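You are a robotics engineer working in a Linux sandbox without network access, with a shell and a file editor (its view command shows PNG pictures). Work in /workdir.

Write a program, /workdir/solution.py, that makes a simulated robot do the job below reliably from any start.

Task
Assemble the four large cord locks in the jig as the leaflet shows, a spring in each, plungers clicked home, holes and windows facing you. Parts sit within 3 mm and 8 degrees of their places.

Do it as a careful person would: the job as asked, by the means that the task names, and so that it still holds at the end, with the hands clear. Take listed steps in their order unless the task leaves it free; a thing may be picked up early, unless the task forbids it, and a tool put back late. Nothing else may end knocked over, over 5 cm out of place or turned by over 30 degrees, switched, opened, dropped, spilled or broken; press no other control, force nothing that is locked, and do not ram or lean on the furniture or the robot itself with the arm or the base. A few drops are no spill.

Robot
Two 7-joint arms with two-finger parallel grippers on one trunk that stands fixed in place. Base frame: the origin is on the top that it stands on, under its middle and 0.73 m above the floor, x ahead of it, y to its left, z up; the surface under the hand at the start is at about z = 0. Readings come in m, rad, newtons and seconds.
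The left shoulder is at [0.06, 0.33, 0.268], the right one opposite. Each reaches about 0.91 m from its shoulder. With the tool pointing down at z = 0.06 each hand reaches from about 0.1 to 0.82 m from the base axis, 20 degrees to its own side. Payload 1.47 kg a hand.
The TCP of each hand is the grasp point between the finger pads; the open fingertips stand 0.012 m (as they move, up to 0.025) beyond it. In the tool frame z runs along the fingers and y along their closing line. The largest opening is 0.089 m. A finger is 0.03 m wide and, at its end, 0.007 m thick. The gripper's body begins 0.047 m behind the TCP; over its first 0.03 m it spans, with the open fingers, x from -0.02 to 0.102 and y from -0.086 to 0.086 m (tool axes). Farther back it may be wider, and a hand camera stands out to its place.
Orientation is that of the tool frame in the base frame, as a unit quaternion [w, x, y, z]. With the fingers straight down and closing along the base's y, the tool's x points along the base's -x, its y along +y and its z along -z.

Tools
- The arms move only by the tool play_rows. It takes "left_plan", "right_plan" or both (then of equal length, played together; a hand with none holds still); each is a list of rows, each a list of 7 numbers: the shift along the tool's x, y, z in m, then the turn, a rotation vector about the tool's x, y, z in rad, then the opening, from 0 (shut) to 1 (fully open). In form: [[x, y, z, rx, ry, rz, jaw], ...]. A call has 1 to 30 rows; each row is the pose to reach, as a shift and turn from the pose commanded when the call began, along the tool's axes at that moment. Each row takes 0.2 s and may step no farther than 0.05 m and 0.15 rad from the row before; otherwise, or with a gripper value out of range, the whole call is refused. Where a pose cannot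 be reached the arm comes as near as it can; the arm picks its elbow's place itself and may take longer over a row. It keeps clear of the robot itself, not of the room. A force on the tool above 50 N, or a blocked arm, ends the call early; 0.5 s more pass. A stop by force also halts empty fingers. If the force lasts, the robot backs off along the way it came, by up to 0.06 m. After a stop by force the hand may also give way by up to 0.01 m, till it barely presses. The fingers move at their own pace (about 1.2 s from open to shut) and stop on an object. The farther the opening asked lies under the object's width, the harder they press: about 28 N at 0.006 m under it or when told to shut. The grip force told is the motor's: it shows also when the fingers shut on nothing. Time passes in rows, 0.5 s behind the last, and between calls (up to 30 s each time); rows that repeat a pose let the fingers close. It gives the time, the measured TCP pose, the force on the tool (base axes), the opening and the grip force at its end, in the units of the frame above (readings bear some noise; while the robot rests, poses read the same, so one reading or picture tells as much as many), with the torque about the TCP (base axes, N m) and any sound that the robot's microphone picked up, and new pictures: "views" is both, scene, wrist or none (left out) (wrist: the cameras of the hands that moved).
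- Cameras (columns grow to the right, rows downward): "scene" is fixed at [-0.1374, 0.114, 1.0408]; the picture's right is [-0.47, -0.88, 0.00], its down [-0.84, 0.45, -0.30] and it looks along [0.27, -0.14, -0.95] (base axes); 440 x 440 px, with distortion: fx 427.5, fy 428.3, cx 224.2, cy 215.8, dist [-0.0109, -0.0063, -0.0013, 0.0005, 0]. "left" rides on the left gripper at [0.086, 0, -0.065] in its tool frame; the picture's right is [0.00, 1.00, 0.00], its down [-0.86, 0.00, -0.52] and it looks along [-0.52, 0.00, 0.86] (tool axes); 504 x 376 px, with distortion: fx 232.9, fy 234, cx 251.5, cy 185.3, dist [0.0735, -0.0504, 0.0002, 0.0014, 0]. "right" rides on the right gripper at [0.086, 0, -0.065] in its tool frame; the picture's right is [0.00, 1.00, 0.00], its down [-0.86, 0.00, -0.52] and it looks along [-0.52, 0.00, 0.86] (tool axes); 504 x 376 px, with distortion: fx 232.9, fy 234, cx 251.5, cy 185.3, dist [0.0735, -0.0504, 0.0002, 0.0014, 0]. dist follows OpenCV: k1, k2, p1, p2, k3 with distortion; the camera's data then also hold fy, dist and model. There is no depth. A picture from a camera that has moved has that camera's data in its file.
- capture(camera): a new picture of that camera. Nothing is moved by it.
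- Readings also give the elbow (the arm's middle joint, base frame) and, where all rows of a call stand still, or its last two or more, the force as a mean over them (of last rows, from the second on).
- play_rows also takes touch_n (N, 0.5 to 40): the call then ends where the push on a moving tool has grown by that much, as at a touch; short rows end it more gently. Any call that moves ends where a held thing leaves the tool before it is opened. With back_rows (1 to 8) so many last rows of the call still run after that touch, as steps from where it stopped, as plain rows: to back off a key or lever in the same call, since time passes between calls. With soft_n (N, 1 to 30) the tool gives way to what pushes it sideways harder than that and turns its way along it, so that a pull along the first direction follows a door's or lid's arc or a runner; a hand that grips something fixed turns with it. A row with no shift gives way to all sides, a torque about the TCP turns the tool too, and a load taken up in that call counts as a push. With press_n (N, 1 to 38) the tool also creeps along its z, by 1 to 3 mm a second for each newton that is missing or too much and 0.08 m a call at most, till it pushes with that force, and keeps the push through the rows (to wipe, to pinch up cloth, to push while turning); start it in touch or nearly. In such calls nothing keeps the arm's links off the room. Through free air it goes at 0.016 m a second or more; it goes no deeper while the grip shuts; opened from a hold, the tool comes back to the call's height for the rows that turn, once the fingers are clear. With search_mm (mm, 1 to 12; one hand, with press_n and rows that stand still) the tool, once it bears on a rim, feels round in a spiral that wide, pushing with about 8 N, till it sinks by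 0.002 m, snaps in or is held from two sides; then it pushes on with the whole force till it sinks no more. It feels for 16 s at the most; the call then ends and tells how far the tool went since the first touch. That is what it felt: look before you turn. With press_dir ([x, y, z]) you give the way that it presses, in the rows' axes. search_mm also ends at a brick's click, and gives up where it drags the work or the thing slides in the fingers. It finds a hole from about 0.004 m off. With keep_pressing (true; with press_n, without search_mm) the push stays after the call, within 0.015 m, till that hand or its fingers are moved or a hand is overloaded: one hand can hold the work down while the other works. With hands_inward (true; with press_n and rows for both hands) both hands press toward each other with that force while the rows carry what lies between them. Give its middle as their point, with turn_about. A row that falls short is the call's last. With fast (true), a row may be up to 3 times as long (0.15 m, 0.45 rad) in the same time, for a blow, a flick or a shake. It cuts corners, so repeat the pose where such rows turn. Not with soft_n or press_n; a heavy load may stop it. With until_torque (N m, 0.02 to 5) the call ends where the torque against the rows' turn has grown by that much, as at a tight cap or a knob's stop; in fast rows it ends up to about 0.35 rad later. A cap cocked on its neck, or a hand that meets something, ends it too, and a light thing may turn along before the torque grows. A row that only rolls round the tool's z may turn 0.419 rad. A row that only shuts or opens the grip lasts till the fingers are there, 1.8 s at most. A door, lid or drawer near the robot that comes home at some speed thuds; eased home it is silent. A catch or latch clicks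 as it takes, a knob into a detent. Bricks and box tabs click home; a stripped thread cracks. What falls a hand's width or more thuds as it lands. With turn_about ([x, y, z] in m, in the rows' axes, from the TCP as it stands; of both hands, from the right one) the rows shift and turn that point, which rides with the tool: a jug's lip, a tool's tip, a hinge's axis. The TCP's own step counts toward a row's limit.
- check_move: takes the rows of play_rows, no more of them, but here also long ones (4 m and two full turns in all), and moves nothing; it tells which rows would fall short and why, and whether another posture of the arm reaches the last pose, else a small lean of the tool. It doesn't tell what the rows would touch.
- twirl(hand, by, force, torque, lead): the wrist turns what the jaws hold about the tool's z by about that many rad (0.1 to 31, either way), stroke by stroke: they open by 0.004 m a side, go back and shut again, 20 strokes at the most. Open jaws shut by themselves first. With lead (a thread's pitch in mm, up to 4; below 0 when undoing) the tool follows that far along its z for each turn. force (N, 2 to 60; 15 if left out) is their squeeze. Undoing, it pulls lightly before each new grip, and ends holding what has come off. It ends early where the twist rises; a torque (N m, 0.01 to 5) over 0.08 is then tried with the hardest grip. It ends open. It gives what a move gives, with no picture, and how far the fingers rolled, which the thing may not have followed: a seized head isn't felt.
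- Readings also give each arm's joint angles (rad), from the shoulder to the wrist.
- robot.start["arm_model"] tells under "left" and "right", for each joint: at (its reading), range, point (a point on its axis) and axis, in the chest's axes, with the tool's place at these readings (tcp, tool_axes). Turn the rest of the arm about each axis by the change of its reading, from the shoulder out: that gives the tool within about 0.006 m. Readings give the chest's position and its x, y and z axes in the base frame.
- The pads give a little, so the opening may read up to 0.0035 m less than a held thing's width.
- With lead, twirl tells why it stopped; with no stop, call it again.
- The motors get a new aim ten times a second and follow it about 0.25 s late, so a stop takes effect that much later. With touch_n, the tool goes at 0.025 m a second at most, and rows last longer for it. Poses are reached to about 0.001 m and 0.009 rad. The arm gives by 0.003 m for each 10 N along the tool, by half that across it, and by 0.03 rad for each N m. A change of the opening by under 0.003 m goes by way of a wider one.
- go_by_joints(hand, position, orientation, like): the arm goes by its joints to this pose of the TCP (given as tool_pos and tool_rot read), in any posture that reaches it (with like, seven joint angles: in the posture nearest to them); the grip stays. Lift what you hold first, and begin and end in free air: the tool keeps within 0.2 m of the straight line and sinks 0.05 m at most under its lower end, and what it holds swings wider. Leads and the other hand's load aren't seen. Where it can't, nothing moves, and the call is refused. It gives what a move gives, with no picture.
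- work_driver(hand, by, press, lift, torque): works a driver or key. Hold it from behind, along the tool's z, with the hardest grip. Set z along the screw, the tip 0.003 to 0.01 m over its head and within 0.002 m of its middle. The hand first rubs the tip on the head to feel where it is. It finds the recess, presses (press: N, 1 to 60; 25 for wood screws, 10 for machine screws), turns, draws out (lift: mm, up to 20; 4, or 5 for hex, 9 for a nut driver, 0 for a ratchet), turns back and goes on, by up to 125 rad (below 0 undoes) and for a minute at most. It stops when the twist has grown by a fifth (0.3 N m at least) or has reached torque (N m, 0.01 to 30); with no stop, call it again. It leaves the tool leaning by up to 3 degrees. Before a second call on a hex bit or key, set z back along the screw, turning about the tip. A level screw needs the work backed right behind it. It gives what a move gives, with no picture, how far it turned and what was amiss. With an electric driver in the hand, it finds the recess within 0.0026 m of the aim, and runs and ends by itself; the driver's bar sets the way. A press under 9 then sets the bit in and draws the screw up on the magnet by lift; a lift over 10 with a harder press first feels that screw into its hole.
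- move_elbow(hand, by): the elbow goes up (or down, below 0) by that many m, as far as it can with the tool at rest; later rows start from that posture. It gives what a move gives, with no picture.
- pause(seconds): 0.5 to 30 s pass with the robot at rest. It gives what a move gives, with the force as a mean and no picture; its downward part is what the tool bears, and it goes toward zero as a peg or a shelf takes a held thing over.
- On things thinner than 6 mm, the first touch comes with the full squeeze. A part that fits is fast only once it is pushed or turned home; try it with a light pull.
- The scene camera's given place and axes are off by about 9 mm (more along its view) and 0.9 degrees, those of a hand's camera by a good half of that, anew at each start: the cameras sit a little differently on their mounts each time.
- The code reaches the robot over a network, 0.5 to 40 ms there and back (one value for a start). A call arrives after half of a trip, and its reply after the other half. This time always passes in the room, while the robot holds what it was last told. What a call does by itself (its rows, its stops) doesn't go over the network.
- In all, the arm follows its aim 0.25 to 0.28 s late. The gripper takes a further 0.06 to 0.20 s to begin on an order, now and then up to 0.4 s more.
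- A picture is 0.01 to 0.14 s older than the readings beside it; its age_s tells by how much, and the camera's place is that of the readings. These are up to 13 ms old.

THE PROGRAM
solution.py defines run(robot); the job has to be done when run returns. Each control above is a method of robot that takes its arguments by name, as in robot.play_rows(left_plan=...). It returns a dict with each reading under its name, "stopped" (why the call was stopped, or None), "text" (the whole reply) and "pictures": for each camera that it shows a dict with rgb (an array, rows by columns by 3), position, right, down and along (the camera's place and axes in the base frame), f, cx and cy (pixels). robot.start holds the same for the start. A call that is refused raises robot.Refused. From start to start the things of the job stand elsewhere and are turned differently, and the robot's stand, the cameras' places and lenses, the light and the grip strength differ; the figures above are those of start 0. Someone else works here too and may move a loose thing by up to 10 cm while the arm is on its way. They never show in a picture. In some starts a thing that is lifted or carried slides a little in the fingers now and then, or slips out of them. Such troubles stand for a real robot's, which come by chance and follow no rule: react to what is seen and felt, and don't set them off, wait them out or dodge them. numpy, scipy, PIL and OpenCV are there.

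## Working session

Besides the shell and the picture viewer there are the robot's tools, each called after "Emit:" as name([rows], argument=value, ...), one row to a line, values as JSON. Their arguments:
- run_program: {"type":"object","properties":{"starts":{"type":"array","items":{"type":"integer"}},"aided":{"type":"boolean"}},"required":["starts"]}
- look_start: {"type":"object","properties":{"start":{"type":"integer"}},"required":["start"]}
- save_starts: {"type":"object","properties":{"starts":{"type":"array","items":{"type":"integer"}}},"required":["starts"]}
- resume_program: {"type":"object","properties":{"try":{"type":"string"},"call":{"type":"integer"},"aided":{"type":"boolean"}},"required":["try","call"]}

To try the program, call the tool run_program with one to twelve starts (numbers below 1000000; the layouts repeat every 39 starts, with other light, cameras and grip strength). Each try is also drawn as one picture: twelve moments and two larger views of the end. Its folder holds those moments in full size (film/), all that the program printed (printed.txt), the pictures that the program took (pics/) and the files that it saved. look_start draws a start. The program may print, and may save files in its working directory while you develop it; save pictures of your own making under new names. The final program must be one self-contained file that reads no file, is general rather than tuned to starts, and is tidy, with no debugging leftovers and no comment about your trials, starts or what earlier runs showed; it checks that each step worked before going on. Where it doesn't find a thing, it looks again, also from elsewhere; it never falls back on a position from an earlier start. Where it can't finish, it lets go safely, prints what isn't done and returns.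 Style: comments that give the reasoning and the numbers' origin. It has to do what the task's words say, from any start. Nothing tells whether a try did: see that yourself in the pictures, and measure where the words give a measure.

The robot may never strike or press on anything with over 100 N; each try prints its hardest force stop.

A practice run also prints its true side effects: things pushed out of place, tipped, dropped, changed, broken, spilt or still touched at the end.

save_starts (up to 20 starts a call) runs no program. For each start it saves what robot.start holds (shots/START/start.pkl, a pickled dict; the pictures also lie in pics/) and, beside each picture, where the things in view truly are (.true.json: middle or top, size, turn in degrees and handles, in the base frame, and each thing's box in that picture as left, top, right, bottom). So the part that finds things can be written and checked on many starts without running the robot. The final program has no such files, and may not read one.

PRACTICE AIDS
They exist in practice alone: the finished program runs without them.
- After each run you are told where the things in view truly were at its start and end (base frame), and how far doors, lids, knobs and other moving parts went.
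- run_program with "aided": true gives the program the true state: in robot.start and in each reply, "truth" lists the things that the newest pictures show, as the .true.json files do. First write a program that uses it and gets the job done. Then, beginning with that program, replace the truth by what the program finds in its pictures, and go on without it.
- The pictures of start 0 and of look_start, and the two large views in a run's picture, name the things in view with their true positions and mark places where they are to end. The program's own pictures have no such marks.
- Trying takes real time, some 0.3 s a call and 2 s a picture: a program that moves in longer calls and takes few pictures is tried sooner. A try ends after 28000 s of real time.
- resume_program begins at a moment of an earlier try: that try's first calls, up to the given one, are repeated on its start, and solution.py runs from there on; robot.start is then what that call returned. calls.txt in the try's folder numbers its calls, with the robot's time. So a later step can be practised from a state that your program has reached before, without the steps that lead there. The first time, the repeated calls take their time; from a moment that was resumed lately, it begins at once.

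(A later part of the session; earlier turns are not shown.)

```bash
cd /workdir; cat src/e_study.py src/e_tell.py src/f_arm.py src/g_move.py
```

```text
def resting_axes(kind):
    """The ways in which a part can come to rest, upright first. A shell can also lean on its rim or lie on a hole."""
    if kind is not SHELL:
        return [UP, *heading(np.arange(18) * 10 * DEG)]
    return [UP, -UP] + [np.sin(tilt * DEG) * way + np.cos(tilt * DEG) * UP
                        for tilt in (35, 100) for way in heading(np.arange(12) * 30 * DEG)]


class Look:
    """One picture of a part, with the part's best place in it for each way that it might rest."""

    def __init__(self, scene, seen, weight):
        self.scene, self.seen = scene, seen
        self.weight = weight / (1 + np.exp(-seen.belief))
        self.direction = bearing(seen.centre - scene.view.place)
        ways = [replace(Part.resting(seen.kind, axis, seen.floor), colour=seen.colour) for axis in resting_axes(seen.kind)]
        fits, self.options = zip(*(scene.slide([way], seen.centre, 4 * MM) for way in ways))
        self.fits = np.array(fits) + [scene.mouth_fit(option) for option in self.options]
        self.fits[0] += 0.05  # parts are set out upright


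class Study:
    """Close looks at one part from several sides, and what they say together."""

    OBLIQUE = 40 * DEG  # seen from this far aside, a plunger's window moves most as it turns

    def __init__(self, part):
        self.part, self.looks = part, []
        self.hole_score = self.end_score = 0.0

    @property
    def directions(self):
        return np.array([look.direction for look in self.looks])

    def add(self, scene, weight=1.0):
        """Take in another picture. False if it does not show the part about where it should be."""
        seen = scene.identify(self.part.centre)
        if self.looks and seen.kind is not self.part.kind:
            same = scene.best(self.part.kind, self.part.centre, 8 * MM)
            if seen.belief > max(same.belief + sum(look.seen.belief for look in self.looks), 3):
                self.looks = []  # it had been taken for the wrong kind
            else:
                seen = same
        if seen.belief < -3:
            return False
        self.looks.append(Look(scene, seen, weight))
        way = np.argmax(sum(min(look.weight, 1) * look.fits for look in self.looks))
        sightings = [(look.scene, look.scene.refined(look.options[way])) for look in self.looks]
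        # Across the line of sight a picture is about three times as exact as along it.
        weights = [look.weight * (np.eye(3) - 0.9 * np.outer(sight, sight)) for look, sight in zip(self.looks, heading(self.directions))]
        centre = np.linalg.solve(sum(weights), sum(w @ part.centre for w, (_, part) in zip(weights, sightings)))
        clearest = max(self.looks, key=lambda look: look.seen.belief)
        belief = sum(look.seen.belief for look in self.looks)
        self.part = replace(clearest.options[way], centre=centre, belief=CERTAIN if belief >= 3 else belief)
        if seen.kind is not SPRING and self.part.upright:
            self.part.hole, self.hole_score = self.find_hole(sightings)
        if seen.kind is PLUNGER:
            self.tell_ends(sightings)
        return True

    @staticmethod
    def find_hole(sightings):
        yaws = np.arange(180) * DEG
        scores = np.array([scene.hole_fits(part, heading(yaws)) for scene, part in sightings])
        total = scores.sum(0)
        best = np.argmax(total)
        offsets = wrap(yaws - yaws[best], np.pi)
        crest = np.maximum(total - 0.8 * total[best], 1e-9) * (np.abs(offsets) < 12 * DEG)
        return heading(yaws[best] + crest @ offsets / crest.sum()), scores[:, best].max()

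    def tell_ends(self, sightings):
        """Turn the plunger end for end if its ends say so. On one that stands, the window's height has a say too."""
        self.end_score = sum(scene.end_evidence(part) for scene, part in sightings)
        if self.part.upright:
            _, inverted = self.find_hole([(scene, replace(part, axis=-UP)) for scene, part in sightings])
            self.end_score += 3 * (self.hole_score - inverted) + 0.3
        if self.end_score < 0:
            self.part = replace(self.part, axis=-self.part.axis, hole=None)

    def wanted(self):
        """The directions, modulo 180 degrees, from which another look is needed."""
        part, taken = self.part, self.directions
        if not self.looks:
            return np.arange(12) * 15 * DEG if part.hole is None else bearing(part.hole)[None] + self.OBLIQUE * (part.kind is PLUNGER)
        if part.kind is SHELL and part.upright and self.hole_score > 0.5:
            return np.zeros(0)
        if part.kind is PLUNGER and part.lying and abs(self.end_score) < 0.5:
            return bearing(part.axis)[None]
        if part.kind is PLUNGER and part.upright:
            wanted, leeway = bearing(part.hole) + np.array([self.OBLIQUE, -self.OBLIQUE]), 20 * DEG
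        else:
            wanted, leeway = taken[:1] + np.pi / 2, 45 * DEG
        return wanted[(np.abs(wrap(wanted[:, None] - taken, np.pi)) > leeway).all(1)]


# ---------------------------------------------------------------- seeing into a seated shell

def see_spring(view, nest):
    """The spring that a look from straight above shows in the shell, or None.

    One that stands is a light ring with the dark bore inside and all round it; one that leans is a bar.
    """
    steel = view.logs[..., 2] - 0.3 * view.logs[..., 0]  # blue tells it from the shade in a beige bore too
    spring = nest.part_in_place(SPRING)
    shifts, ways = np.arange(-3, 3.1, 0.25) * MM, heading(np.arange(24) * 15 * DEG)
    middles = nest.centre + grid(shifts, shifts, [spring.spot(SPRING.height)[2]])

    def level(percentile, *radii):
        rings = np.concatenate([radius * MM * ways for radius in radii])
        return np.percentile(view.read(view.project(middles[:, None] + rings), steel), percentile, axis=1)

    ring = level(25, 3) - np.maximum(level(75, 0.6, 1.2), level(85, 4.8, 5.4))
    if ring.max() > 0.15:  # 0.3 to 0.8 for one that stands, else below 0
        return spring
    middle = middles[np.argmax(level(30, 7.9) - level(40, 6.5))]
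    disc = grid(*[np.arange(-6, 6.1, 0.25) * MM] * 2, [0.0])
    disc = disc[np.linalg.norm(disc, axis=1) < 6 * MM]
    values = view.read(view.project(middle + disc), steel)
    bar = disc[values > np.percentile(values, 15) + 0.3]
    if len(bar) < 0.25 * len(disc):  # it covers half of the bore
        return None
    return replace(spring, axis=unit(UP + np.linalg.eigh(bar.T @ bar)[1][:, -1]))


def see_plunger(scene, nest):
    """The plunger that a look from the side shows in the shell, or None. Its height is taken against the shell's."""
    shell, home = nest.part_in_place(SHELL), nest.part_in_place(PLUNGER)
    _, shell = scene.slide([shell], shell.centre, 4 * MM)
    lifts = np.arange(-2, 12, 0.25)[:, None] * MM * UP
    outline = replace(home, centre=at_height(shell.centre, home.centre[2]) + lifts).silhouette(scene.view.place)
    fits = scene.support(outline[:, outline[0, :, :, 2].min(-1) > home.centre[2] - 1 * MM])  # the cap alone
    if fits.max() < 0.6:  # 0.75 or more with a plunger; the background alone gives up to 0.5
        return None
    return replace(home, centre=home.centre + lifts[np.argmax(fits)])


# ---------------------------------------------------------------- moving an arm

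class Setback(Exception):
    """A step did not work out; it may be tried again."""


class DeadEnd(Setback):
    """Trying again would not help."""


CLEAR_HEIGHT = 0.056  # 10 mm above a finished lock, the tallest thing in the work area
LOOK_HEIGHT = 0.031   # the fingertips pass over the jig and over any loose part
HANG = 0.012          # no part stands out farther from the fingers
ROW_SHIFT, ROW_TURN = 0.045, 0.14  # just under the limits for one row
CARRY_SHIFT = 0.025                # slower with a part, so that one that slips out does not roll far
GENTLE_TOUCH = 3.5                 # N; the force reading's noise is about 0.7 N


class Arm:
    """One arm. Rows are relative to the pose last commanded, so that pose is kept here."""

    def __init__(self, robot, side):
        self.robot, self.side, self.base = robot, side, ARM_BASES[side]
        model = robot.start["arm_model"][side]
        self.roll_sense = -np.sign(np.dot(model["axis"][6], model["tool_axes"][2]))
        self.mount = None          # the camera's mounting error, once it has been measured
        self.bias = np.zeros(3)    # from the told TCP to the one that the camera's place implies
        self.held = None           # the part in the fingers, in the tool frame
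        self.grip_pitch = 0.0      # the hand's pitch when it took that part
        self.note(robot.start)
        self.jaw = min(self.opening, MAX_OPENING)
        self.take_measured_pose()

    def note(self, reply):
        self.reply = reply
        told = np.array(reply[f"{self.side}_tool_pos"])
        if self.side in reply["pictures"]:
            self.bias = View(reply["pictures"][self.side]).tool_place - told
        self.place = told + self.bias
        self.axes = Rotation.from_quat(np.roll(reply[f"{self.side}_tool_rot"], -1)).as_matrix()
        self.opening = reply[f"{self.side}_opening"]

    def take_measured_pose(self):
        """After a stop the robot commands the pose that it has come to."""
        self.pose = pose_of(self.place, self.axes)
        middle = bearing(self.place - self.base) + np.pi + self.roll_sense * self.reply[f"{self.side}_joint angles"][6]
        self.pose[3] = middle + wrap(self.pose[3] - middle)
        self.aim_axes, self.trim = self.axes, np.zeros(3)

    @property
    def grips(self):
        """Do the fingers press on something? They are never told to shut on each other."""
        return self.reply[f"{self.side}_grip_force"] > 1.5

    @property
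    def clear_height(self):
        return CLEAR_HEIGHT + (HANG if self.held else 0)

    def unwrapped(self, poses):
        """The wrist cannot turn the camera past the side of the arm's own base: count yaw from there."""
        azimuth = bearing(poses[..., :3] - self.base)
        poses = poses.copy()
        poses[..., 3] = azimuth + (poses[..., 3] - azimuth) % (2 * np.pi)
        return poses

    def posture(self, poses):
        """For the arm with its elbow straight up: the elbow, the wrist, and whether it is at ease there.

        The lengths are those of robot.start["arm_model"]. Close to a joint's limit, or with the wrist
        straight, the robot would swing its elbow far out and down; check_move has the last word on reach.
        """
        upper_arm, forearm, axes = 0.2977, 0.3512, tool_axes(poses)
        along, shoulder = axes[..., 2], self.base + 0.268 * UP
        offset = heading(bearing(poses[:, :3] - self.base))
        for _ in range(6):  # the tool's axis passes 76 mm beside the wrist, on the side to which the forearm points
            wrist = poses[:, :3] - 0.247 * along - 0.076 * unit(offset)
            span, out = np.linalg.norm(wrist - shoulder, axis=1), heading(bearing(wrist - shoulder))
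            slope = (np.arcsin((wrist - shoulder)[:, 2] / span)
                     - np.arccos(np.clip((span ** 2 + forearm ** 2 - upper_arm ** 2) / (2 * span * forearm), -1, 1)))
            to_wrist, roll_axis = (np.cos(s)[:, None] * out + np.sin(s)[:, None] * UP for s in (slope, slope - 12.8 * DEG))
            offset = roll_axis - dot(roll_axis, along)[:, None] * along
        at_ease = ((span > 0.145) & (span < 0.635) & (wrist[:, 2] > 0.08) & (out[:, 0] > -0.9)
                   & (angle_between(np.cross(UP, out), np.cross(roll_axis, along)) < 100 * DEG)  # joint 5
                   & (np.abs(angle_between(roll_axis, along) - 95 * DEG) < 75 * DEG)             # joint 6
                   & (angle_between(offset, axes[..., 0]) < 165 * DEG))                          # joint 7
        return wrist - forearm * to_wrist, wrist, at_ease

    def raise_elbow(self):
        """The elbow sinks sideways from move to move, unless it is put back now and then."""
        elbow, _, at_ease = self.posture(self.pose[None])
        if at_ease[0] and level_distance(elbow[0], self.reply[f"{self.side}_elbow"]) > 0.05:
            self.note(self.robot.move_elbow(hand=self.side, by=0.3))

    def effort(self, poses):
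        """Roughly the number of rows that it takes to get to these poses."""
        change = self.unwrapped(poses) - self.pose
        return np.maximum(np.linalg.norm(change[:, :3], axis=1) / ROW_SHIFT,
                          np.linalg.norm(change[:, 3:], axis=1) / ROW_TURN)

    # Paths are arrays of poses, one to a row.

    def leg(self, start, end, swing=False):
        """A straight leg, or one that swings round the base. It ends gently: a hard stop overshoots by 3 mm."""
        ends = np.array([start, end])
        length = np.linalg.norm(end[:3] - start[:3])
        if swing:
            radius, azimuth = level_distance(ends, self.base), bearing(ends[:, :3] - self.base)
            ends[:, 0], ends[:, 1] = radius, azimuth
            length = np.linalg.norm((ends[1, :3] - ends[0, :3]) * [1, radius.max(), 1])
        rows = max(length / (CARRY_SHIFT if self.held else ROW_SHIFT), np.linalg.norm(end[3:] - start[3:]) / ROW_TURN)
        if rows < 1e-4:
            return np.zeros((0, 5))
        steps = np.r_[0.4, np.ones(int(np.ceil(max(rows - 1.4, 0)))), 0.55, 0.28, 0.12, 0.05]
        path = ends[0] + (np.cumsum(steps) / steps.sum())[:, None] * (ends[1] - ends[0])
        if swing:
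            path[:, :2] = (self.base + path[:, :1] * heading(path[:, 1]))[:, :2]
        return path

    def plan(self, path):
        shifts = (path[:, :3] - self.pose[:3]) @ self.aim_axes
        turns = turn_vector(self.aim_axes.T @ tool_axes(path))
        for i in range(1, len(turns)):  # past half a turn, keep counting the same way round
            if np.linalg.norm(turns[i] - turns[i - 1]) > np.pi:
                turns[i] -= 2 * np.pi * unit(turns[i])
        return {f"{self.side}_plan": np.c_[shifts, turns, np.full(len(path), self.jaw / MAX_OPENING)].tolist()}

    def can_follow(self, path):
        sparse = path[np.unique(np.linspace(0, len(path) - 1, 30).round().astype(int))]
        return "every row is in reach" in self.robot.check_move(**self.plan(sparse))

    def follow(self, path, look=False, **options):
        """Play the path, with a picture at its end if asked; False if it was stopped or fell short."""
        pieces = np.array_split(path, -(-len(path) // 30))
        for piece in pieces:
            views = "wrist" if look and piece is pieces[-1] else "none"
            self.note(self.robot.play_rows(**self.plan(piece), views=views, **options))
            self.pose, self.aim_axes = piece[-1].copy(), tool_axes(piece[-1])
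            astray = (np.linalg.norm(self.place - self.pose[:3]) > 8 * MM
                      or np.linalg.norm(turn_vector(self.axes.T @ self.aim_axes)) > 3 * DEG)
            if self.reply["stopped"] or astray:
                self.take_measured_pose()
            if self.held and not self.grips:
                raise Setback(f"the {self.held} slipped out of the fingers")
            if self.reply["stopped"] or astray:
                return False
        return True

    def straight(self, goal, **options):
        """A short straight move. With touch_n the robot goes slowly by itself, so it needs no easing."""
        goal = shifted(goal, self.trim)
        goal[3] = self.pose[3] + wrap(goal[3] - self.pose[3])
        if "touch_n" in options:
            rows = max(np.linalg.norm(goal[:3] - self.pose[:3]) / 0.005, np.linalg.norm(goal[3:] - self.pose[3:]) / ROW_TURN)
            return self.follow(np.linspace(self.pose, goal, int(rows) + 2)[1:], **options)
        return self.follow(np.array([*self.leg(self.pose, goal), goal]), **options)

    def feel_for(self, goal):
        """Go down to `goal` or to a touch; tell how far above the goal that ended.

        The force reading has spikes, so an early touch counts only if it is felt twice.
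        """
        for _ in range(2):
            if self.straight(goal, touch_n=GENTLE_TOUCH) or self.place[2] < goal[2] + 1.5 * MM:
                break
        return self.place[2] - goal[2]

    def learn_trim(self):
        """A move ends about 0.5 mm off at random; what goes beyond that stays, and can be aimed off."""
        error = self.pose[:3] - self.trim - self.place
        self.trim = self.trim + error * np.maximum(0.3, 1 - 0.7 * MM / (np.abs(error) + 1e-9))

    def set_jaw(self, opening, look=False):
        self.jaw = min(opening, MAX_OPENING)
        self.follow(self.pose[None], look)

    def lift(self):
        goal = raised(self.pose, self.jaw, self.clear_height)
        if goal[2] > self.pose[2] + 1 * MM:
            self.follow(np.array([*self.leg(self.pose, goal), goal]))

    def view(self):
        """The picture that came with the last move, or else a new one."""
        if self.side not in self.reply["pictures"]:
            self.follow(self.pose[None], look=True)
        view = View(self.reply["pictures"][self.side], self.mount, self.opening)
        if self.mount is None:
            self.mount = calibrate([view])
        return view


class Mover:
    """Gets either hand about the bench, with the other one out of its way."""

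    def __init__(self, robot):
        self.robot = robot
        self.arms = [Arm(robot, side) for side in ARM_BASES]  # once the jig is found, the nearer one is first
        self.bench = None

    @property
    def main(self):
        return self.arms[0]

    def stands_well(self, arm, poses):
        """At which of these poses is the arm at ease, and clear of the stock, the wall and the rest of the robot?"""
        elbow, wrist, at_ease = arm.posture(poses)
        clear = self.bench.distance_from_back(np.linspace(elbow, wrist, 4)).min(0) > LINK_RADIUS
        # Where the hand leans, the robot swings the elbow out to that side.
        swung = elbow - 0.3 * at_height(tool_axes(poses)[..., 2], 0)
        clear &= self.bench.to_jig(swung)[:, 0] < self.bench.WALL - 0.12
        # check_move refuses to bring the forearm closer than this to the pole or to the other arm.
        forearm = np.linspace(arm.base, wrist, 12)
        clear &= level_distance(forearm, np.zeros(3)).min(0) > 0.11
        return at_ease & clear & (level_distance(forearm, arm.base * [1, -1, 1]).min(0) > 0.15)

    def room(self, arm, poses, opening, ignoring=None):
        """The hand's clearance at each pose; below zero where the arm cannot stand well."""
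        room, possible = np.full(len(poses), -1.0), self.stands_well(arm, poses)
        if possible.any():
            room[possible] = self.bench.clearance(poses[possible], opening, ignoring)
        return room

    def route(self, arm, goal, opening):
        """A path to `goal` that is clear of obstacles, or None: up, across (by way of a detour), down."""
        start, end = raised(np.array([arm.pose, goal]), opening, arm.clear_height)
        if arm.effort(goal[None])[0] < 1:
            start, end = arm.pose, goal
        margin = min(8 * MM, self.bench.clearance(np.array([start, end]), opening).min() - 1 * MM)

        azimuths = bearing(np.array([start, end])[:, :3] - arm.base)
        options = grid([0.25, 0.32, 0.39, 0.46], np.linspace(azimuths.min() - 0.4, azimuths.max() + 0.4, 7),
                       [max(start[2], end[2]), 0.33], np.linspace(start[3], end[3], 3), [0.0])
        vias = np.c_[(arm.base + options[:, :1] * heading(options[:, 1]))[:, :2], options[:, 2:]]
        vias = vias[np.abs(vias[:, 3] - options[:, 1] - np.pi) < np.pi - 20 * DEG]
        detour = np.linalg.norm(vias[:, :3] - start[:3], axis=1) + np.linalg.norm(vias[:, :3] - end[:3], axis=1)
        for stops in itertools.chain([[start, end]], ([start, via, end] for via in vias[np.argsort(detour)])):
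            across = np.concatenate([arm.leg(a, b, swing=True) for a, b in zip(stops, stops[1:])] + [[end]])
            between = np.concatenate([across, (across[1:] + across[:-1]) / 2])
            awkward = ~self.stands_well(arm, across)
            if awkward[np.argmin(awkward):].sum() <= 1 and self.bench.clearance(between, opening).min() >= margin:
                return np.concatenate([arm.leg(arm.pose, start), across, arm.leg(end, goal)])
        return None

    def travel(self, arm, goals, opening=None, below=None, look=True):
        """Go to the first of the goals that is in reach (with its pose `below`); tell which, or None."""
        for other in self.arms:
            if other is not arm and len(goals):
                self.park(other)
        return self.move(arm, goals, opening, below, look)

    def move(self, arm, goals, opening=None, below=None, look=False):
        opening = arm.jaw if opening is None else opening
        refused = np.zeros((0, 5))
        arm.raise_elbow()
        for i, goal in enumerate(arm.unwrapped(goals)):
            if (np.abs(refused - goal) < [0.025, 0.025, 0.025, 25 * DEG, 5 * DEG]).all(1).any():
                continue
            path = self.route(arm, goal, max(opening, arm.opening))
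            if path is not None:
                beyond = [] if below is None else [np.r_[below[i, :3], goal[3:]]]
                if arm.can_follow(np.array([*path, *beyond, goal])):
                    arm.jaw, arm.trim = opening, np.zeros(3)
                    if not arm.follow(np.array([*path, goal]), look):
                        raise Setback(f"the {arm.side} arm was stopped on its way")
                    arm.learn_trim()
                    return i
            refused = np.vstack([refused, goal])
            if len(refused) >= 10:
                break
        return None

    def park(self, arm):
        """High up and well to its own side, where it is out of the other arm's way."""
        outward = np.sign(arm.base[1])
        if outward * arm.place[1] > 0.5 and arm.place[2] > 0.24:
            return
        options = grid(outward * np.array([60, 45, 75]) * DEG, [0.32, 0.4], [0.33, 0.25], np.arange(12) * 30 * DEG)
        places = arm.base + options[:, 1:2] * heading(options[:, 0]) + options[:, 2:3] * UP
        goals = np.c_[places, options[:, 3], np.zeros(len(options))]
        goals = goals[self.room(arm, goals, arm.opening) > 15 * MM]
        self.move(arm, goals[np.argsort(arm.effort(goals) + 50 * (0.33 - goals[:, 2]))])
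```

```bash
cd /workdir; cat src/h_find.py src/i_handle.py
```

```text
# ---------------------------------------------------------------- searching the bench

class Finder(Mover):
    """Keeps the map of the bench up to date, and looks for what it lacks."""

    ROUND_HEIGHTS = (0.14, 0.11, 0.09)  # each round of searching looks from lower down, and from other places

    def __init__(self, robot):
        super().__init__(robot)
        self.cells = self.floors = self.unseen = None
        self.outlooks, self.search_round, self.ruled_out = {}, 0, []

    def scene(self, arm, floor=0.0):
        return Scene(arm.view(), self.bench, floor)

    def locate_jig(self):
        self.bench = bench = Bench(*find_jig(View(self.robot.start["pictures"]["scene"])))
        self.arms.sort(key=lambda arm: level_distance(arm.base, bench.centre))
        arm, views = self.main, []
        for yaw, opening in ((90, MAX_OPENING), (0, 0.045), (180, 0.02), (270, MAX_OPENING)):
            yaws = bench.yaw + (yaw + np.array([0, 20, -20, 40, -40])) * DEG
            goals = poses_holding(bench.centre, np.array([0.02, 0, 0.11]), yaws, 0.0)
            if self.travel(arm, goals[self.room(arm, goals, opening) > 10 * MM], opening) is not None:
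                views.append(arm.view())
        arm.mount, centre, yaw = fit_jig(views, calibrate(views), bench.centre, bench.yaw)
        bench.place_jig(centre, yaw)
        self.lay_out_search(0)
        for view in views:
            self.update_map(Scene(view, bench))

    def lay_out_search(self, search_round):
        """Cells of bench to look at, and for each arm the poses that would show them."""
        bench, half = self.bench, JIG_SIZE[:2] / 2 + 2 * MM
        cells = bench.from_jig(np.concatenate([
            grid(np.arange(-0.34, 0.26, 0.02), np.arange(-0.46, 0.47, 0.02), [0.005]),
            grid([-half[0], half[0]], np.linspace(-half[1], half[1], 12), [0.002])]))  # the foot of the jig's walls
        cells = cells[bench.is_open_bench(cells)]
        tops = bench.from_jig(np.concatenate([grid([-0.02, 0.02], np.linspace(-0.1, 0.1, 9), [JIG_TOP]),
                                              grid([BLOCK_BEHIND_JIG], np.linspace(-0.06, 0.06, 5), [BLOCK_TOP])]))
        self.cells = np.concatenate([cells, tops + 0.005 * UP])
        self.floors = np.r_[np.zeros(len(cells)), tops[:, 2]]
        # Only a stray is beyond the area, or on top of something.
        self.unseen = np.where((bench.beyond_area(self.cells) < 0) & (self.floors == 0), 1.0, 0.5 * (search_round > 0))
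        self.search_round, self.ruled_out = search_round, []
        phase = 0.37 * search_round
        # Radius, camera's direction and pitch. To see the foot of its own base, an arm has to lean its hand.
        stances = np.concatenate([grid(np.arange(0.17, 0.7, 0.075), (np.arange(8) + phase) * 45 * DEG, [0.0]),
                                  grid([0.17, 0.21, 0.245], np.array([135, 180, 225]) * DEG, [30 * DEG])])
        options = np.concatenate([grid([radius], np.arange(-2.2 + phase * 0.07 / radius, 2.2, 0.07 / radius), [facing], [pitch])
                                  for radius, facing, pitch in stances])
        radius, azimuth, facing, pitch = options.T
        for arm in self.arms:
            places = arm.base + radius[:, None] * heading(azimuth) + self.ROUND_HEIGHTS[search_round % 3] * UP
            poses = np.c_[places, azimuth + facing, pitch][bench.beyond_area(places) < 0.05]
            poses = poses[self.room(arm, poses, MAX_OPENING) > 15 * MM]
            self.outlooks[arm] = poses, np.array([self.cells_shown(pose) for pose in poses]).reshape(-1, len(self.cells))

    def cells_shown(self, pose):
        """The cells that the camera shows well: beside and before the open fingers, near, and not too flatly."""
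        camera = camera_places(pose[None])[0]
        sight = self.cells - camera
        back, left, depth = (sight @ tool_axes(pose)).T
        shown = (back < 0.05 * depth) & (back > -0.75 * depth) & (np.abs(left) < 0.8 * depth)
        shown &= (np.linalg.norm(sight, axis=1) < Scene.RANGE - 0.01) & (unit(sight)[:, 2] < -0.55)
        shown[shown] = ~self.bench.hides(camera, self.cells[shown])
        return shown

    def look_somewhere_new(self, arm):
        poses, shown = self.outlooks[arm]
        gain = shown @ self.unseen
        order = np.argsort(-gain / (1 + arm.effort(poses) / 60))
        order = order[gain[order] > 1.9]
        chosen = self.travel(arm, poses[order], MAX_OPENING)
        if chosen is None:
            self.outlooks[arm] = np.delete(poses, order[:10], 0), np.delete(shown, order[:10], 0)
            return len(order) > 10
        shown = shown[order[chosen]]
        for floor in {0.0, *self.floors[shown & (self.unseen > 0)]}:
            self.update_map(self.scene(arm, floor))
        self.unseen[shown] = 0
        return True

    def update_map(self, scene):
        """A part that is seen again gains belief; one that should be in sight and is not loses it."""
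        sighted = [part for part in scene.parts() if not any(part.overlaps(other) for other in self.ruled_out)]
        for known in self.bench.parts:
            if known.floor == scene.floor and scene.shows(known) and not any(scene.covers(known, part.centre) for part in sighted):
                known.belief = min(known.belief, 6) - 4
        self.bench.parts = [known for known in self.bench.parts if known.belief > -5]
        for part in sighted:
            same = [known for known in self.bench.parts if known.overlaps(part)]
            best = max([part, *same], key=lambda one: one.belief)
            best.belief += 1.5 * any(known.kind is part.kind for known in same)
            self.bench.add(best)

    def lost_near(self, point, dropped=False):
        """The bench round this point is now the first place to look; things get moved by up to 0.1 m."""
        distance = level_distance(self.cells, point)
        urgency = np.where(distance < 0.13, 10.0, np.where(distance < 0.25, 1.0, 0.0))
        self.unseen = np.maximum(self.unseen, urgency * ((self.floors == 0) | dropped & (distance < 0.1)))

    def find(self, kind, colour):
        """The study of such a part. The likelier and cheaper ways of finding one are tried first."""
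        tried, last_round = [], self.search_round + 2
        while True:
            untried = [part for part in self.bench.parts if not any(part.overlaps(other) for other in tried)]
            likely = [part for part in untried if (part.kind, part.colour) == (kind, colour) and part.belief > 0]
            doubtful = sorted((part for part in untried if part.belief < CERTAIN), key=lambda part: -part.belief)
            alike = [part for part in doubtful if part.kind is kind]
            if likely:
                part = min(likely, key=lambda part: level_distance(part.centre, self.bench.centre) + (part.belief < 2))
            elif self.look_somewhere_new(self.main):
                continue
            elif alike:
                part = alike[0]
            elif self.look_somewhere_new(self.arms[1]):
                continue
            elif doubtful:
                part = doubtful[0]
            elif self.search_round < last_round:
                self.lay_out_search(self.search_round + 1)
                tried = []
                continue
            else:
                raise DeadEnd(f"no {colour or 'steel'} {kind.name} is to be seen")
            tried.append(part)
            study = self.study(part, (kind, colour))
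            if study and (study.part.kind, study.part.colour) == (kind, colour):
                return study

    def study(self, part, sought=None):
        """Look at a part from as many sides as it takes, or till it is not the one sought. None if there is none."""
        study = Study(part)
        while len(study.looks) < 5 and len(study.wanted()):
            arm = self.go_close(study)
            if arm is None:
                break
            scene = self.scene(arm, part.floor)
            if not study.looks and part.floor == 0:
                self.update_map(scene)
            self.bench.forget(study.part)
            found = study.add(scene)
            if part.belief > 3 and not (found and study.part.overlaps(part)):
                self.lost_near(part.centre)
            if not found:
                return None if study.looks else self.ruled_out.append(part)
            self.bench.add(study.part)
            if sought and (study.part.kind, study.part.colour) != sought:
                break
        return study if study.looks and study.part.belief >= CERTAIN else None

    # Elevation (degrees), distance (mm) and pitch (degrees) of a close look. The low ones show a
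    # hole best; the others fit in tight places.
    STANCES = np.array([[30, 85, 38], [36, 115, 25], [62, 115, 0], [50, 135, 0], [32, 140, 25], [38, 175, 0]])

    def close_poses(self, part, stances, yaws):
        (elevation, distance, pitch) = (stances * [DEG, MM, DEG]).T
        cameras = part.centre + distance[:, None] * (np.sin(elevation)[:, None] * UP - np.cos(elevation)[:, None] * heading(yaws))
        return raised(poses_holding(cameras, MOUNT_PLACE, yaws, pitch), 2 * part.kind.radius + 0.03, LOOK_HEIGHT)

    def go_close(self, study):
        """Bring a camera close to the part, as nearly as can be along a wanted direction; tell whose, or None."""
        part, wanted = study.part, study.wanted()
        opening = 2 * part.kind.radius + 0.03
        options = grid(np.arange(len(self.STANCES)), wanted[0] + np.arange(36) * 10 * DEG)
        stances, yaws = self.STANCES[options[:, 0].astype(int)], options[:, 1]
        poses = self.close_poses(part, stances, yaws)
        aside = np.abs(wrap(yaws[:, None] - wanted, np.pi)).min(1)
        fresh = (np.abs(wrap(yaws[:, None] - study.directions)) > 25 * DEG).all(1)
        rim = at_height(part.centre, part.ground + 1 * MM) + (part.kind.radius + 2 * MM) * heading(np.arange(8) * 45 * DEG)
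        hidden = self.bench.hides(camera_places(poses)[:, None], rim[self.bench.has_floor(rim, part.ground)]).any(1)
        cost = 0.4 * stances[:, 1] + aside / DEG + 30 * self.crowded(poses, part) + 30 * hidden
        for arm in self.arms:
            good = fresh & (self.room(arm, poses, opening) > 6 * MM) & self.in_sight(poses, opening, part)
            if self.travel(arm, poses[good][np.argsort((cost + arm.effort(poses))[good])], opening) is not None:
                return arm
            if study.looks:
                break
        return None

    def in_sight(self, poses, opening, part):
        foot = at_height(part.centre, part.ground + 3 * MM)
        return would_see(poses, opening, part.centre) & ~self.bench.hides(camera_places(poses), foot)

    def crowded(self, poses, part):
        """From which of these poses would another part be in line with this one?"""
        sights, crowded = unit(part.centre - camera_places(poses)), np.zeros(len(poses), bool)
        for other in self.bench.parts:
            if other.belief > 0 and not other.overlaps(part):
                apart = np.linalg.norm(np.cross(other.centre - part.centre, sights), axis=1)
                crowded |= apart < (other.kind.height + part.kind.height) / 2 + 5 * MM
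        return crowded


# ---------------------------------------------------------------- picking up and setting down

GRASP_ROOM = 8 * MM           # opening beyond a part's width: several times the error of aim
FLATTEST_PITCH = -72 * DEG    # any flatter, and the plug on the hand would meet the bench before a held part does
PAD_HALF_WIDTH = 15 * MM
PAD_OFFSETS = np.array([0, 3, -3, 6, -6, 9, -9, 11, -11, 12.5, -12.5, 13.5, -13.5]) * MM
END_HOLD = 6 * MM             # so much of a lying part is between the pads when it is stood up


@dataclass
class Grasps:
    poses: np.ndarray  # the best first
    width: float       # the most that the part can measure between the fingers


class Handler(Finder):
    def __init__(self, robot):
        super().__init__(robot)
        self.failed_grasps = np.zeros((0, 5))

    def grasp_options(self, part, yaws, pitches, offsets):
        """Poses for all combinations, with the gripped spot that far along the pads; and what each costs."""
        kind = part.kind
        yaw, pitch, offset = grid(yaws, np.array(pitches) * DEG, offsets).T
        spot = part.centre if kind is SHELL or part.lying else at_height(part.centre, part.centre[2] + kind.grip_height - kind.height / 2)
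        local = np.c_[offset, 0 * offset, np.full(len(yaw), fingertip(2 * kind.radius) - kind.grip_depth)]
        poses = raised(poses_holding(spot, local, yaw, pitch), 2 * kind.radius, part.ground + 0.3 * MM)
        return poses, np.abs(offset) / (2 * MM) + np.abs(pitch) / (8 * DEG)

    def ranked(self, arm, part, poses, cost, width, least_room):
        room = self.room(arm, poses, width + GRASP_ROOM, part)
        failures = ((level_distance(poses[:, None], self.failed_grasps) < 0.02)
                    & (np.abs(wrap(poses[:, 3:4] - self.failed_grasps[:, 3], np.pi)) < 25 * DEG)).sum(1)
        cost = (cost + arm.effort(poses) / 10 + 3 * np.maximum(4 - room / MM, 0) + 10 * failures
                + 2 * ~self.in_sight(raised(poses, width, part.ground + LOOK_HEIGHT), width, part))
        return Grasps(poses[room >= least_room][np.argsort(cost[room >= least_room])], width)

    def yaws_round(self, part):
        """All round from the hole's direction, and square to the jig for parts that stand close to it."""
        first = bearing(part.axis if part.hole is None else part.hole)
        return np.r_[first + np.arange(36) * 10 * DEG, self.bench.yaw + np.arange(4) * 90 * DEG]

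    def jig_grasps(self, part, nest, facing=None):
        """Grasps of an upright part with which the main hand can also put it into that nest.

        The hand is turned along the part's hole, or along `facing`, as nearly as there is room for.
        """
        poses, cost = self.grasp_options(part, self.yaws_round(part), [0, 6, 11, 15], PAD_OFFSETS)
        pitch = poses[:, 4]
        askew = 0 * cost if part.hole is None else wrap(poses[:, 3] - bearing(part.hole), np.pi)
        local = ((part.centre - poses[:, :3])[:, None] @ tool_axes(poses))[:, 0]
        over = at_height(nest.centre, SHELL_TOP + part.kind.height / 2 - (8 * MM if part.kind is SHELL else 0))
        good = np.any([self.room(self.main, poses_holding(over, local, self.bench.yaw + askew + way, pitch), 0.036) > 2 * MM
                       for way in (0, np.pi)], axis=0)
        # Pads on a shell's holes, or on the flats by a plunger's windows, would twist it.
        good &= np.abs(askew) < (61 if part.kind is SHELL else 31) * DEG
        if part.kind is SHELL:  # it drops into the nest by as much as the pads reach below its middle
            drop = part.centre[2] - hand_corners(poses, 2 * SHELL.radius)[..., 2].min(1)
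            good &= (np.abs(local[:, 0]) < 6.5 * MM) & (drop < 8.2 * MM)
            cost += drop / MM
        # The hand leans more than a little only where the nest is too close to the arm's base for it to stand straight.
        good &= pitch < pitch[good].min(initial=np.inf) + 7 * DEG
        cost += np.abs(askew if facing is None else wrap(poses[:, 3] - facing, np.pi)) / (10 * DEG) + pitch / (4 * DEG)
        return self.ranked(self.main, part, poses[good], cost[good], 2 * part.kind.radius, 2.5 * MM)

    def righting_grasps(self, part):
        """Grasps with the part's top towards the camera, so that laying the hand flat stands the part up."""
        kind, yaws = part.kind, self.yaws_round(part)
        if part.tilt < 150 * DEG:
            yaws = bearing(part.axis) + np.array([np.pi, 0] if kind is SPRING else [np.pi])
        if kind is SHELL or not part.lying:
            poses, cost = self.grasp_options(part, yaws, [25, 15, 0], [0.0])
            cost = -cost
        else:  # only its top end is between the pads, at the corner that will be lowest
            poses, cost = self.grasp_options(part, yaws, [0], [-PAD_HALF_WIDTH + END_HOLD - kind.height / 2])
        return self.ranked(self.main, part, poses, cost, 2 * kind.radius, 1.5 * MM)

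    def relay_grasps(self, arm, part):
        """Any grasp that will do for moving the part into the open as it is."""
        lying = part.lying and part.kind is not SHELL
        poses, cost = self.grasp_options(part, self.yaws_round(part), [0, 7, 15, 25, 33, -20, -35], PAD_OFFSETS)
        along = part.axis if lying else part.hole
        askew = 0 * cost if along is None else np.abs(wrap(poses[:, 3] - bearing(along), np.pi))
        # Where leaning has lifted the pads off the part, the grasp is no good.
        good = fingertip(0.02) - dot(part.centre - poses[:, :3], tool_axes(poses)[..., 2]) > (2 * MM if lying or part.kind is SHELL else -1)
        width = np.hypot(2 * part.kind.radius, lying * part.kind.height)
        return self.ranked(arm, part, poses[good], (cost + askew / (10 * DEG))[good], width, 0.7 * MM)

    def hover(self, arm, part, grasps):
        """Go to just above the first of the grasps that is in reach; returns it, or None."""
        if not len(grasps.poses):
            return None
        opening = grasps.width + GRASP_ROOM
        hovers = raised(grasps.poses, opening, part.ground + LOOK_HEIGHT)
        tight = self.bench.clearance(hovers, opening) < 5 * MM
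        hovers[tight] = raised(hovers[tight], opening, CLEAR_HEIGHT)
        chosen = self.travel(arm, hovers, opening, below=grasps.poses)
        return None if chosen is None else grasps.poses[chosen]

    def pick(self, arm, study, grasps):
        """Look once more from just above, then take the part up. False if none of the grasps is in reach."""
        part = study.part
        grasp = self.hover(arm, part, grasps)
        if grasp is None:
            return False
        scene = self.scene(arm, part.floor)
        # This look counts most, since the arm's errors are the same here as at the grip.
        if scene.shows(part) and not (study.add(scene, 4.0) and study.part.agrees_with(part)):
            self.bench.forget(part)
            self.lost_near(part.centre)
            raise Setback(f"the {part} is not where it was")
        self.take_up(arm, study.part, shifted(grasp, study.part.centre - part.centre), grasps.width)
        return True

    def take_up(self, arm, part, grasp, width):
        met = arm.feel_for(grasp) > 2.5 * MM
        if not met:
            arm.set_jaw(part.kind.squeeze_to)
        if met or not arm.grips or not 2 * part.kind.radius - 3.5 * MM < arm.opening < width + 1.5 * MM:
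            self.failed_grasps = np.vstack([self.failed_grasps, grasp])
            arm.set_jaw(width + GRASP_ROOM)
            raise Setback(f"the fingers {'met something beside' if met else 'got no proper hold of'} the {part}")
        self.bench.forget(part)
        arm.held, arm.grip_pitch = replace(part.moved(-arm.place @ arm.axes, arm.axes.T), floor=0.0), grasp[4]
        arm.held.centre[1] = 0  # the fingers centre it between them
        arm.lift()

    def let_go(self, arm):
        """Open a little and draw back. Returns the part, placed where the hand had it."""
        part, arm.held = arm.held.moved(arm.place, arm.axes), None
        arm.set_jaw(arm.opening + GRASP_ROOM)
        arm.lift()
        return part

    def free_spots(self):
        """Places on the bench where the main hand can take a part from any side."""
        bench = self.bench
        spots = bench.from_jig(grid(np.arange(-0.22, 0.11, 0.02), np.arange(-0.32, 0.33, 0.02), [0.0]))
        reach = level_distance(spots, self.main.base)
        free = bench.is_open_bench(spots, 0.035) & (reach > 0.25) & (reach < 0.6) & (level_distance(spots, np.zeros(3)) > 0.17)
        free &= level_distance(spots, self.arms[1].base) > 0.25
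        for place in [part.centre for part in bench.parts if part.belief > 0] + list(self.cells[(self.unseen >= 1) & (self.floors == 0)]):
            free &= level_distance(spots, place) > 0.04
        return spots[free]

    def set_down(self, arm, pitch):
        """Put the held part on a free spot, with the hand at this pitch."""
        held, spots = arm.held, self.free_spots()
        height = Part.resting(held.kind, tool_axes(np.r_[0, 0, 0, 0, pitch]) @ held.axis).centre
        spot, yaw = grid(np.arange(len(spots)), arm.pose[3] + np.arange(36) * 10 * DEG).T
        poses = raised(poses_holding(spots[spot.astype(int)] + height, held.centre, yaw, pitch), arm.opening, 0.5 * MM)
        # A hand that lies flat must not lie where the map ends.
        poses = poses[self.stands_well(arm, poses) & (self.bench.beyond_area(poses[:, :3] - 0.13 * tool_axes(poses)[..., 2]) < -0.03)]
        poses = poses[np.argsort(arm.effort(poses) + level_distance(poses, arm.place) / 0.02)][:1000]
        poses = poses[self.room(arm, poses, arm.opening + GRASP_ROOM) > 6 * MM]
        chosen = self.travel(arm, raised(poses, arm.opening, arm.clear_height), below=poses, look=False)
        if chosen is None:
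            raise Setback("there is no free spot in reach")
        arm.feel_for(poses[chosen])
        self.bench.add(self.let_go(arm))

    def survey(self):
        """Look at all that has not been seen, or may have changed: a spot is free only if it has been seen to be."""
        while self.look_somewhere_new(self.main):
            pass

    def move_into_open(self, study):
        """Put a part on a free spot, standing it up on the way if there is room for that grasp."""
        part = study.part
        self.survey()
        if not part.upright and self.pick(self.main, study, self.righting_grasps(part)):
            return self.set_down(self.main, max(self.main.grip_pitch - part.tilt, FLATTEST_PITCH))
        for arm in self.arms:
            if self.pick(arm, study, self.relay_grasps(arm, part)):
                return self.set_down(arm, arm.grip_pitch)
        raise Setback(f"the {part} cannot be gripped where it is")

    def fetch(self, kind, nest):
        """End with such a part upright in the main hand."""
        for _ in range(5):
            study = self.find(kind, nest.part_in_place(kind).colour)
            if study.part.upright and not len(study.wanted()) and self.pick(self.main, study, self.jig_grasps(study.part, nest)):
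                return
            self.move_into_open(study)
        raise Setback(f"the {study.part} will not stand up")
```

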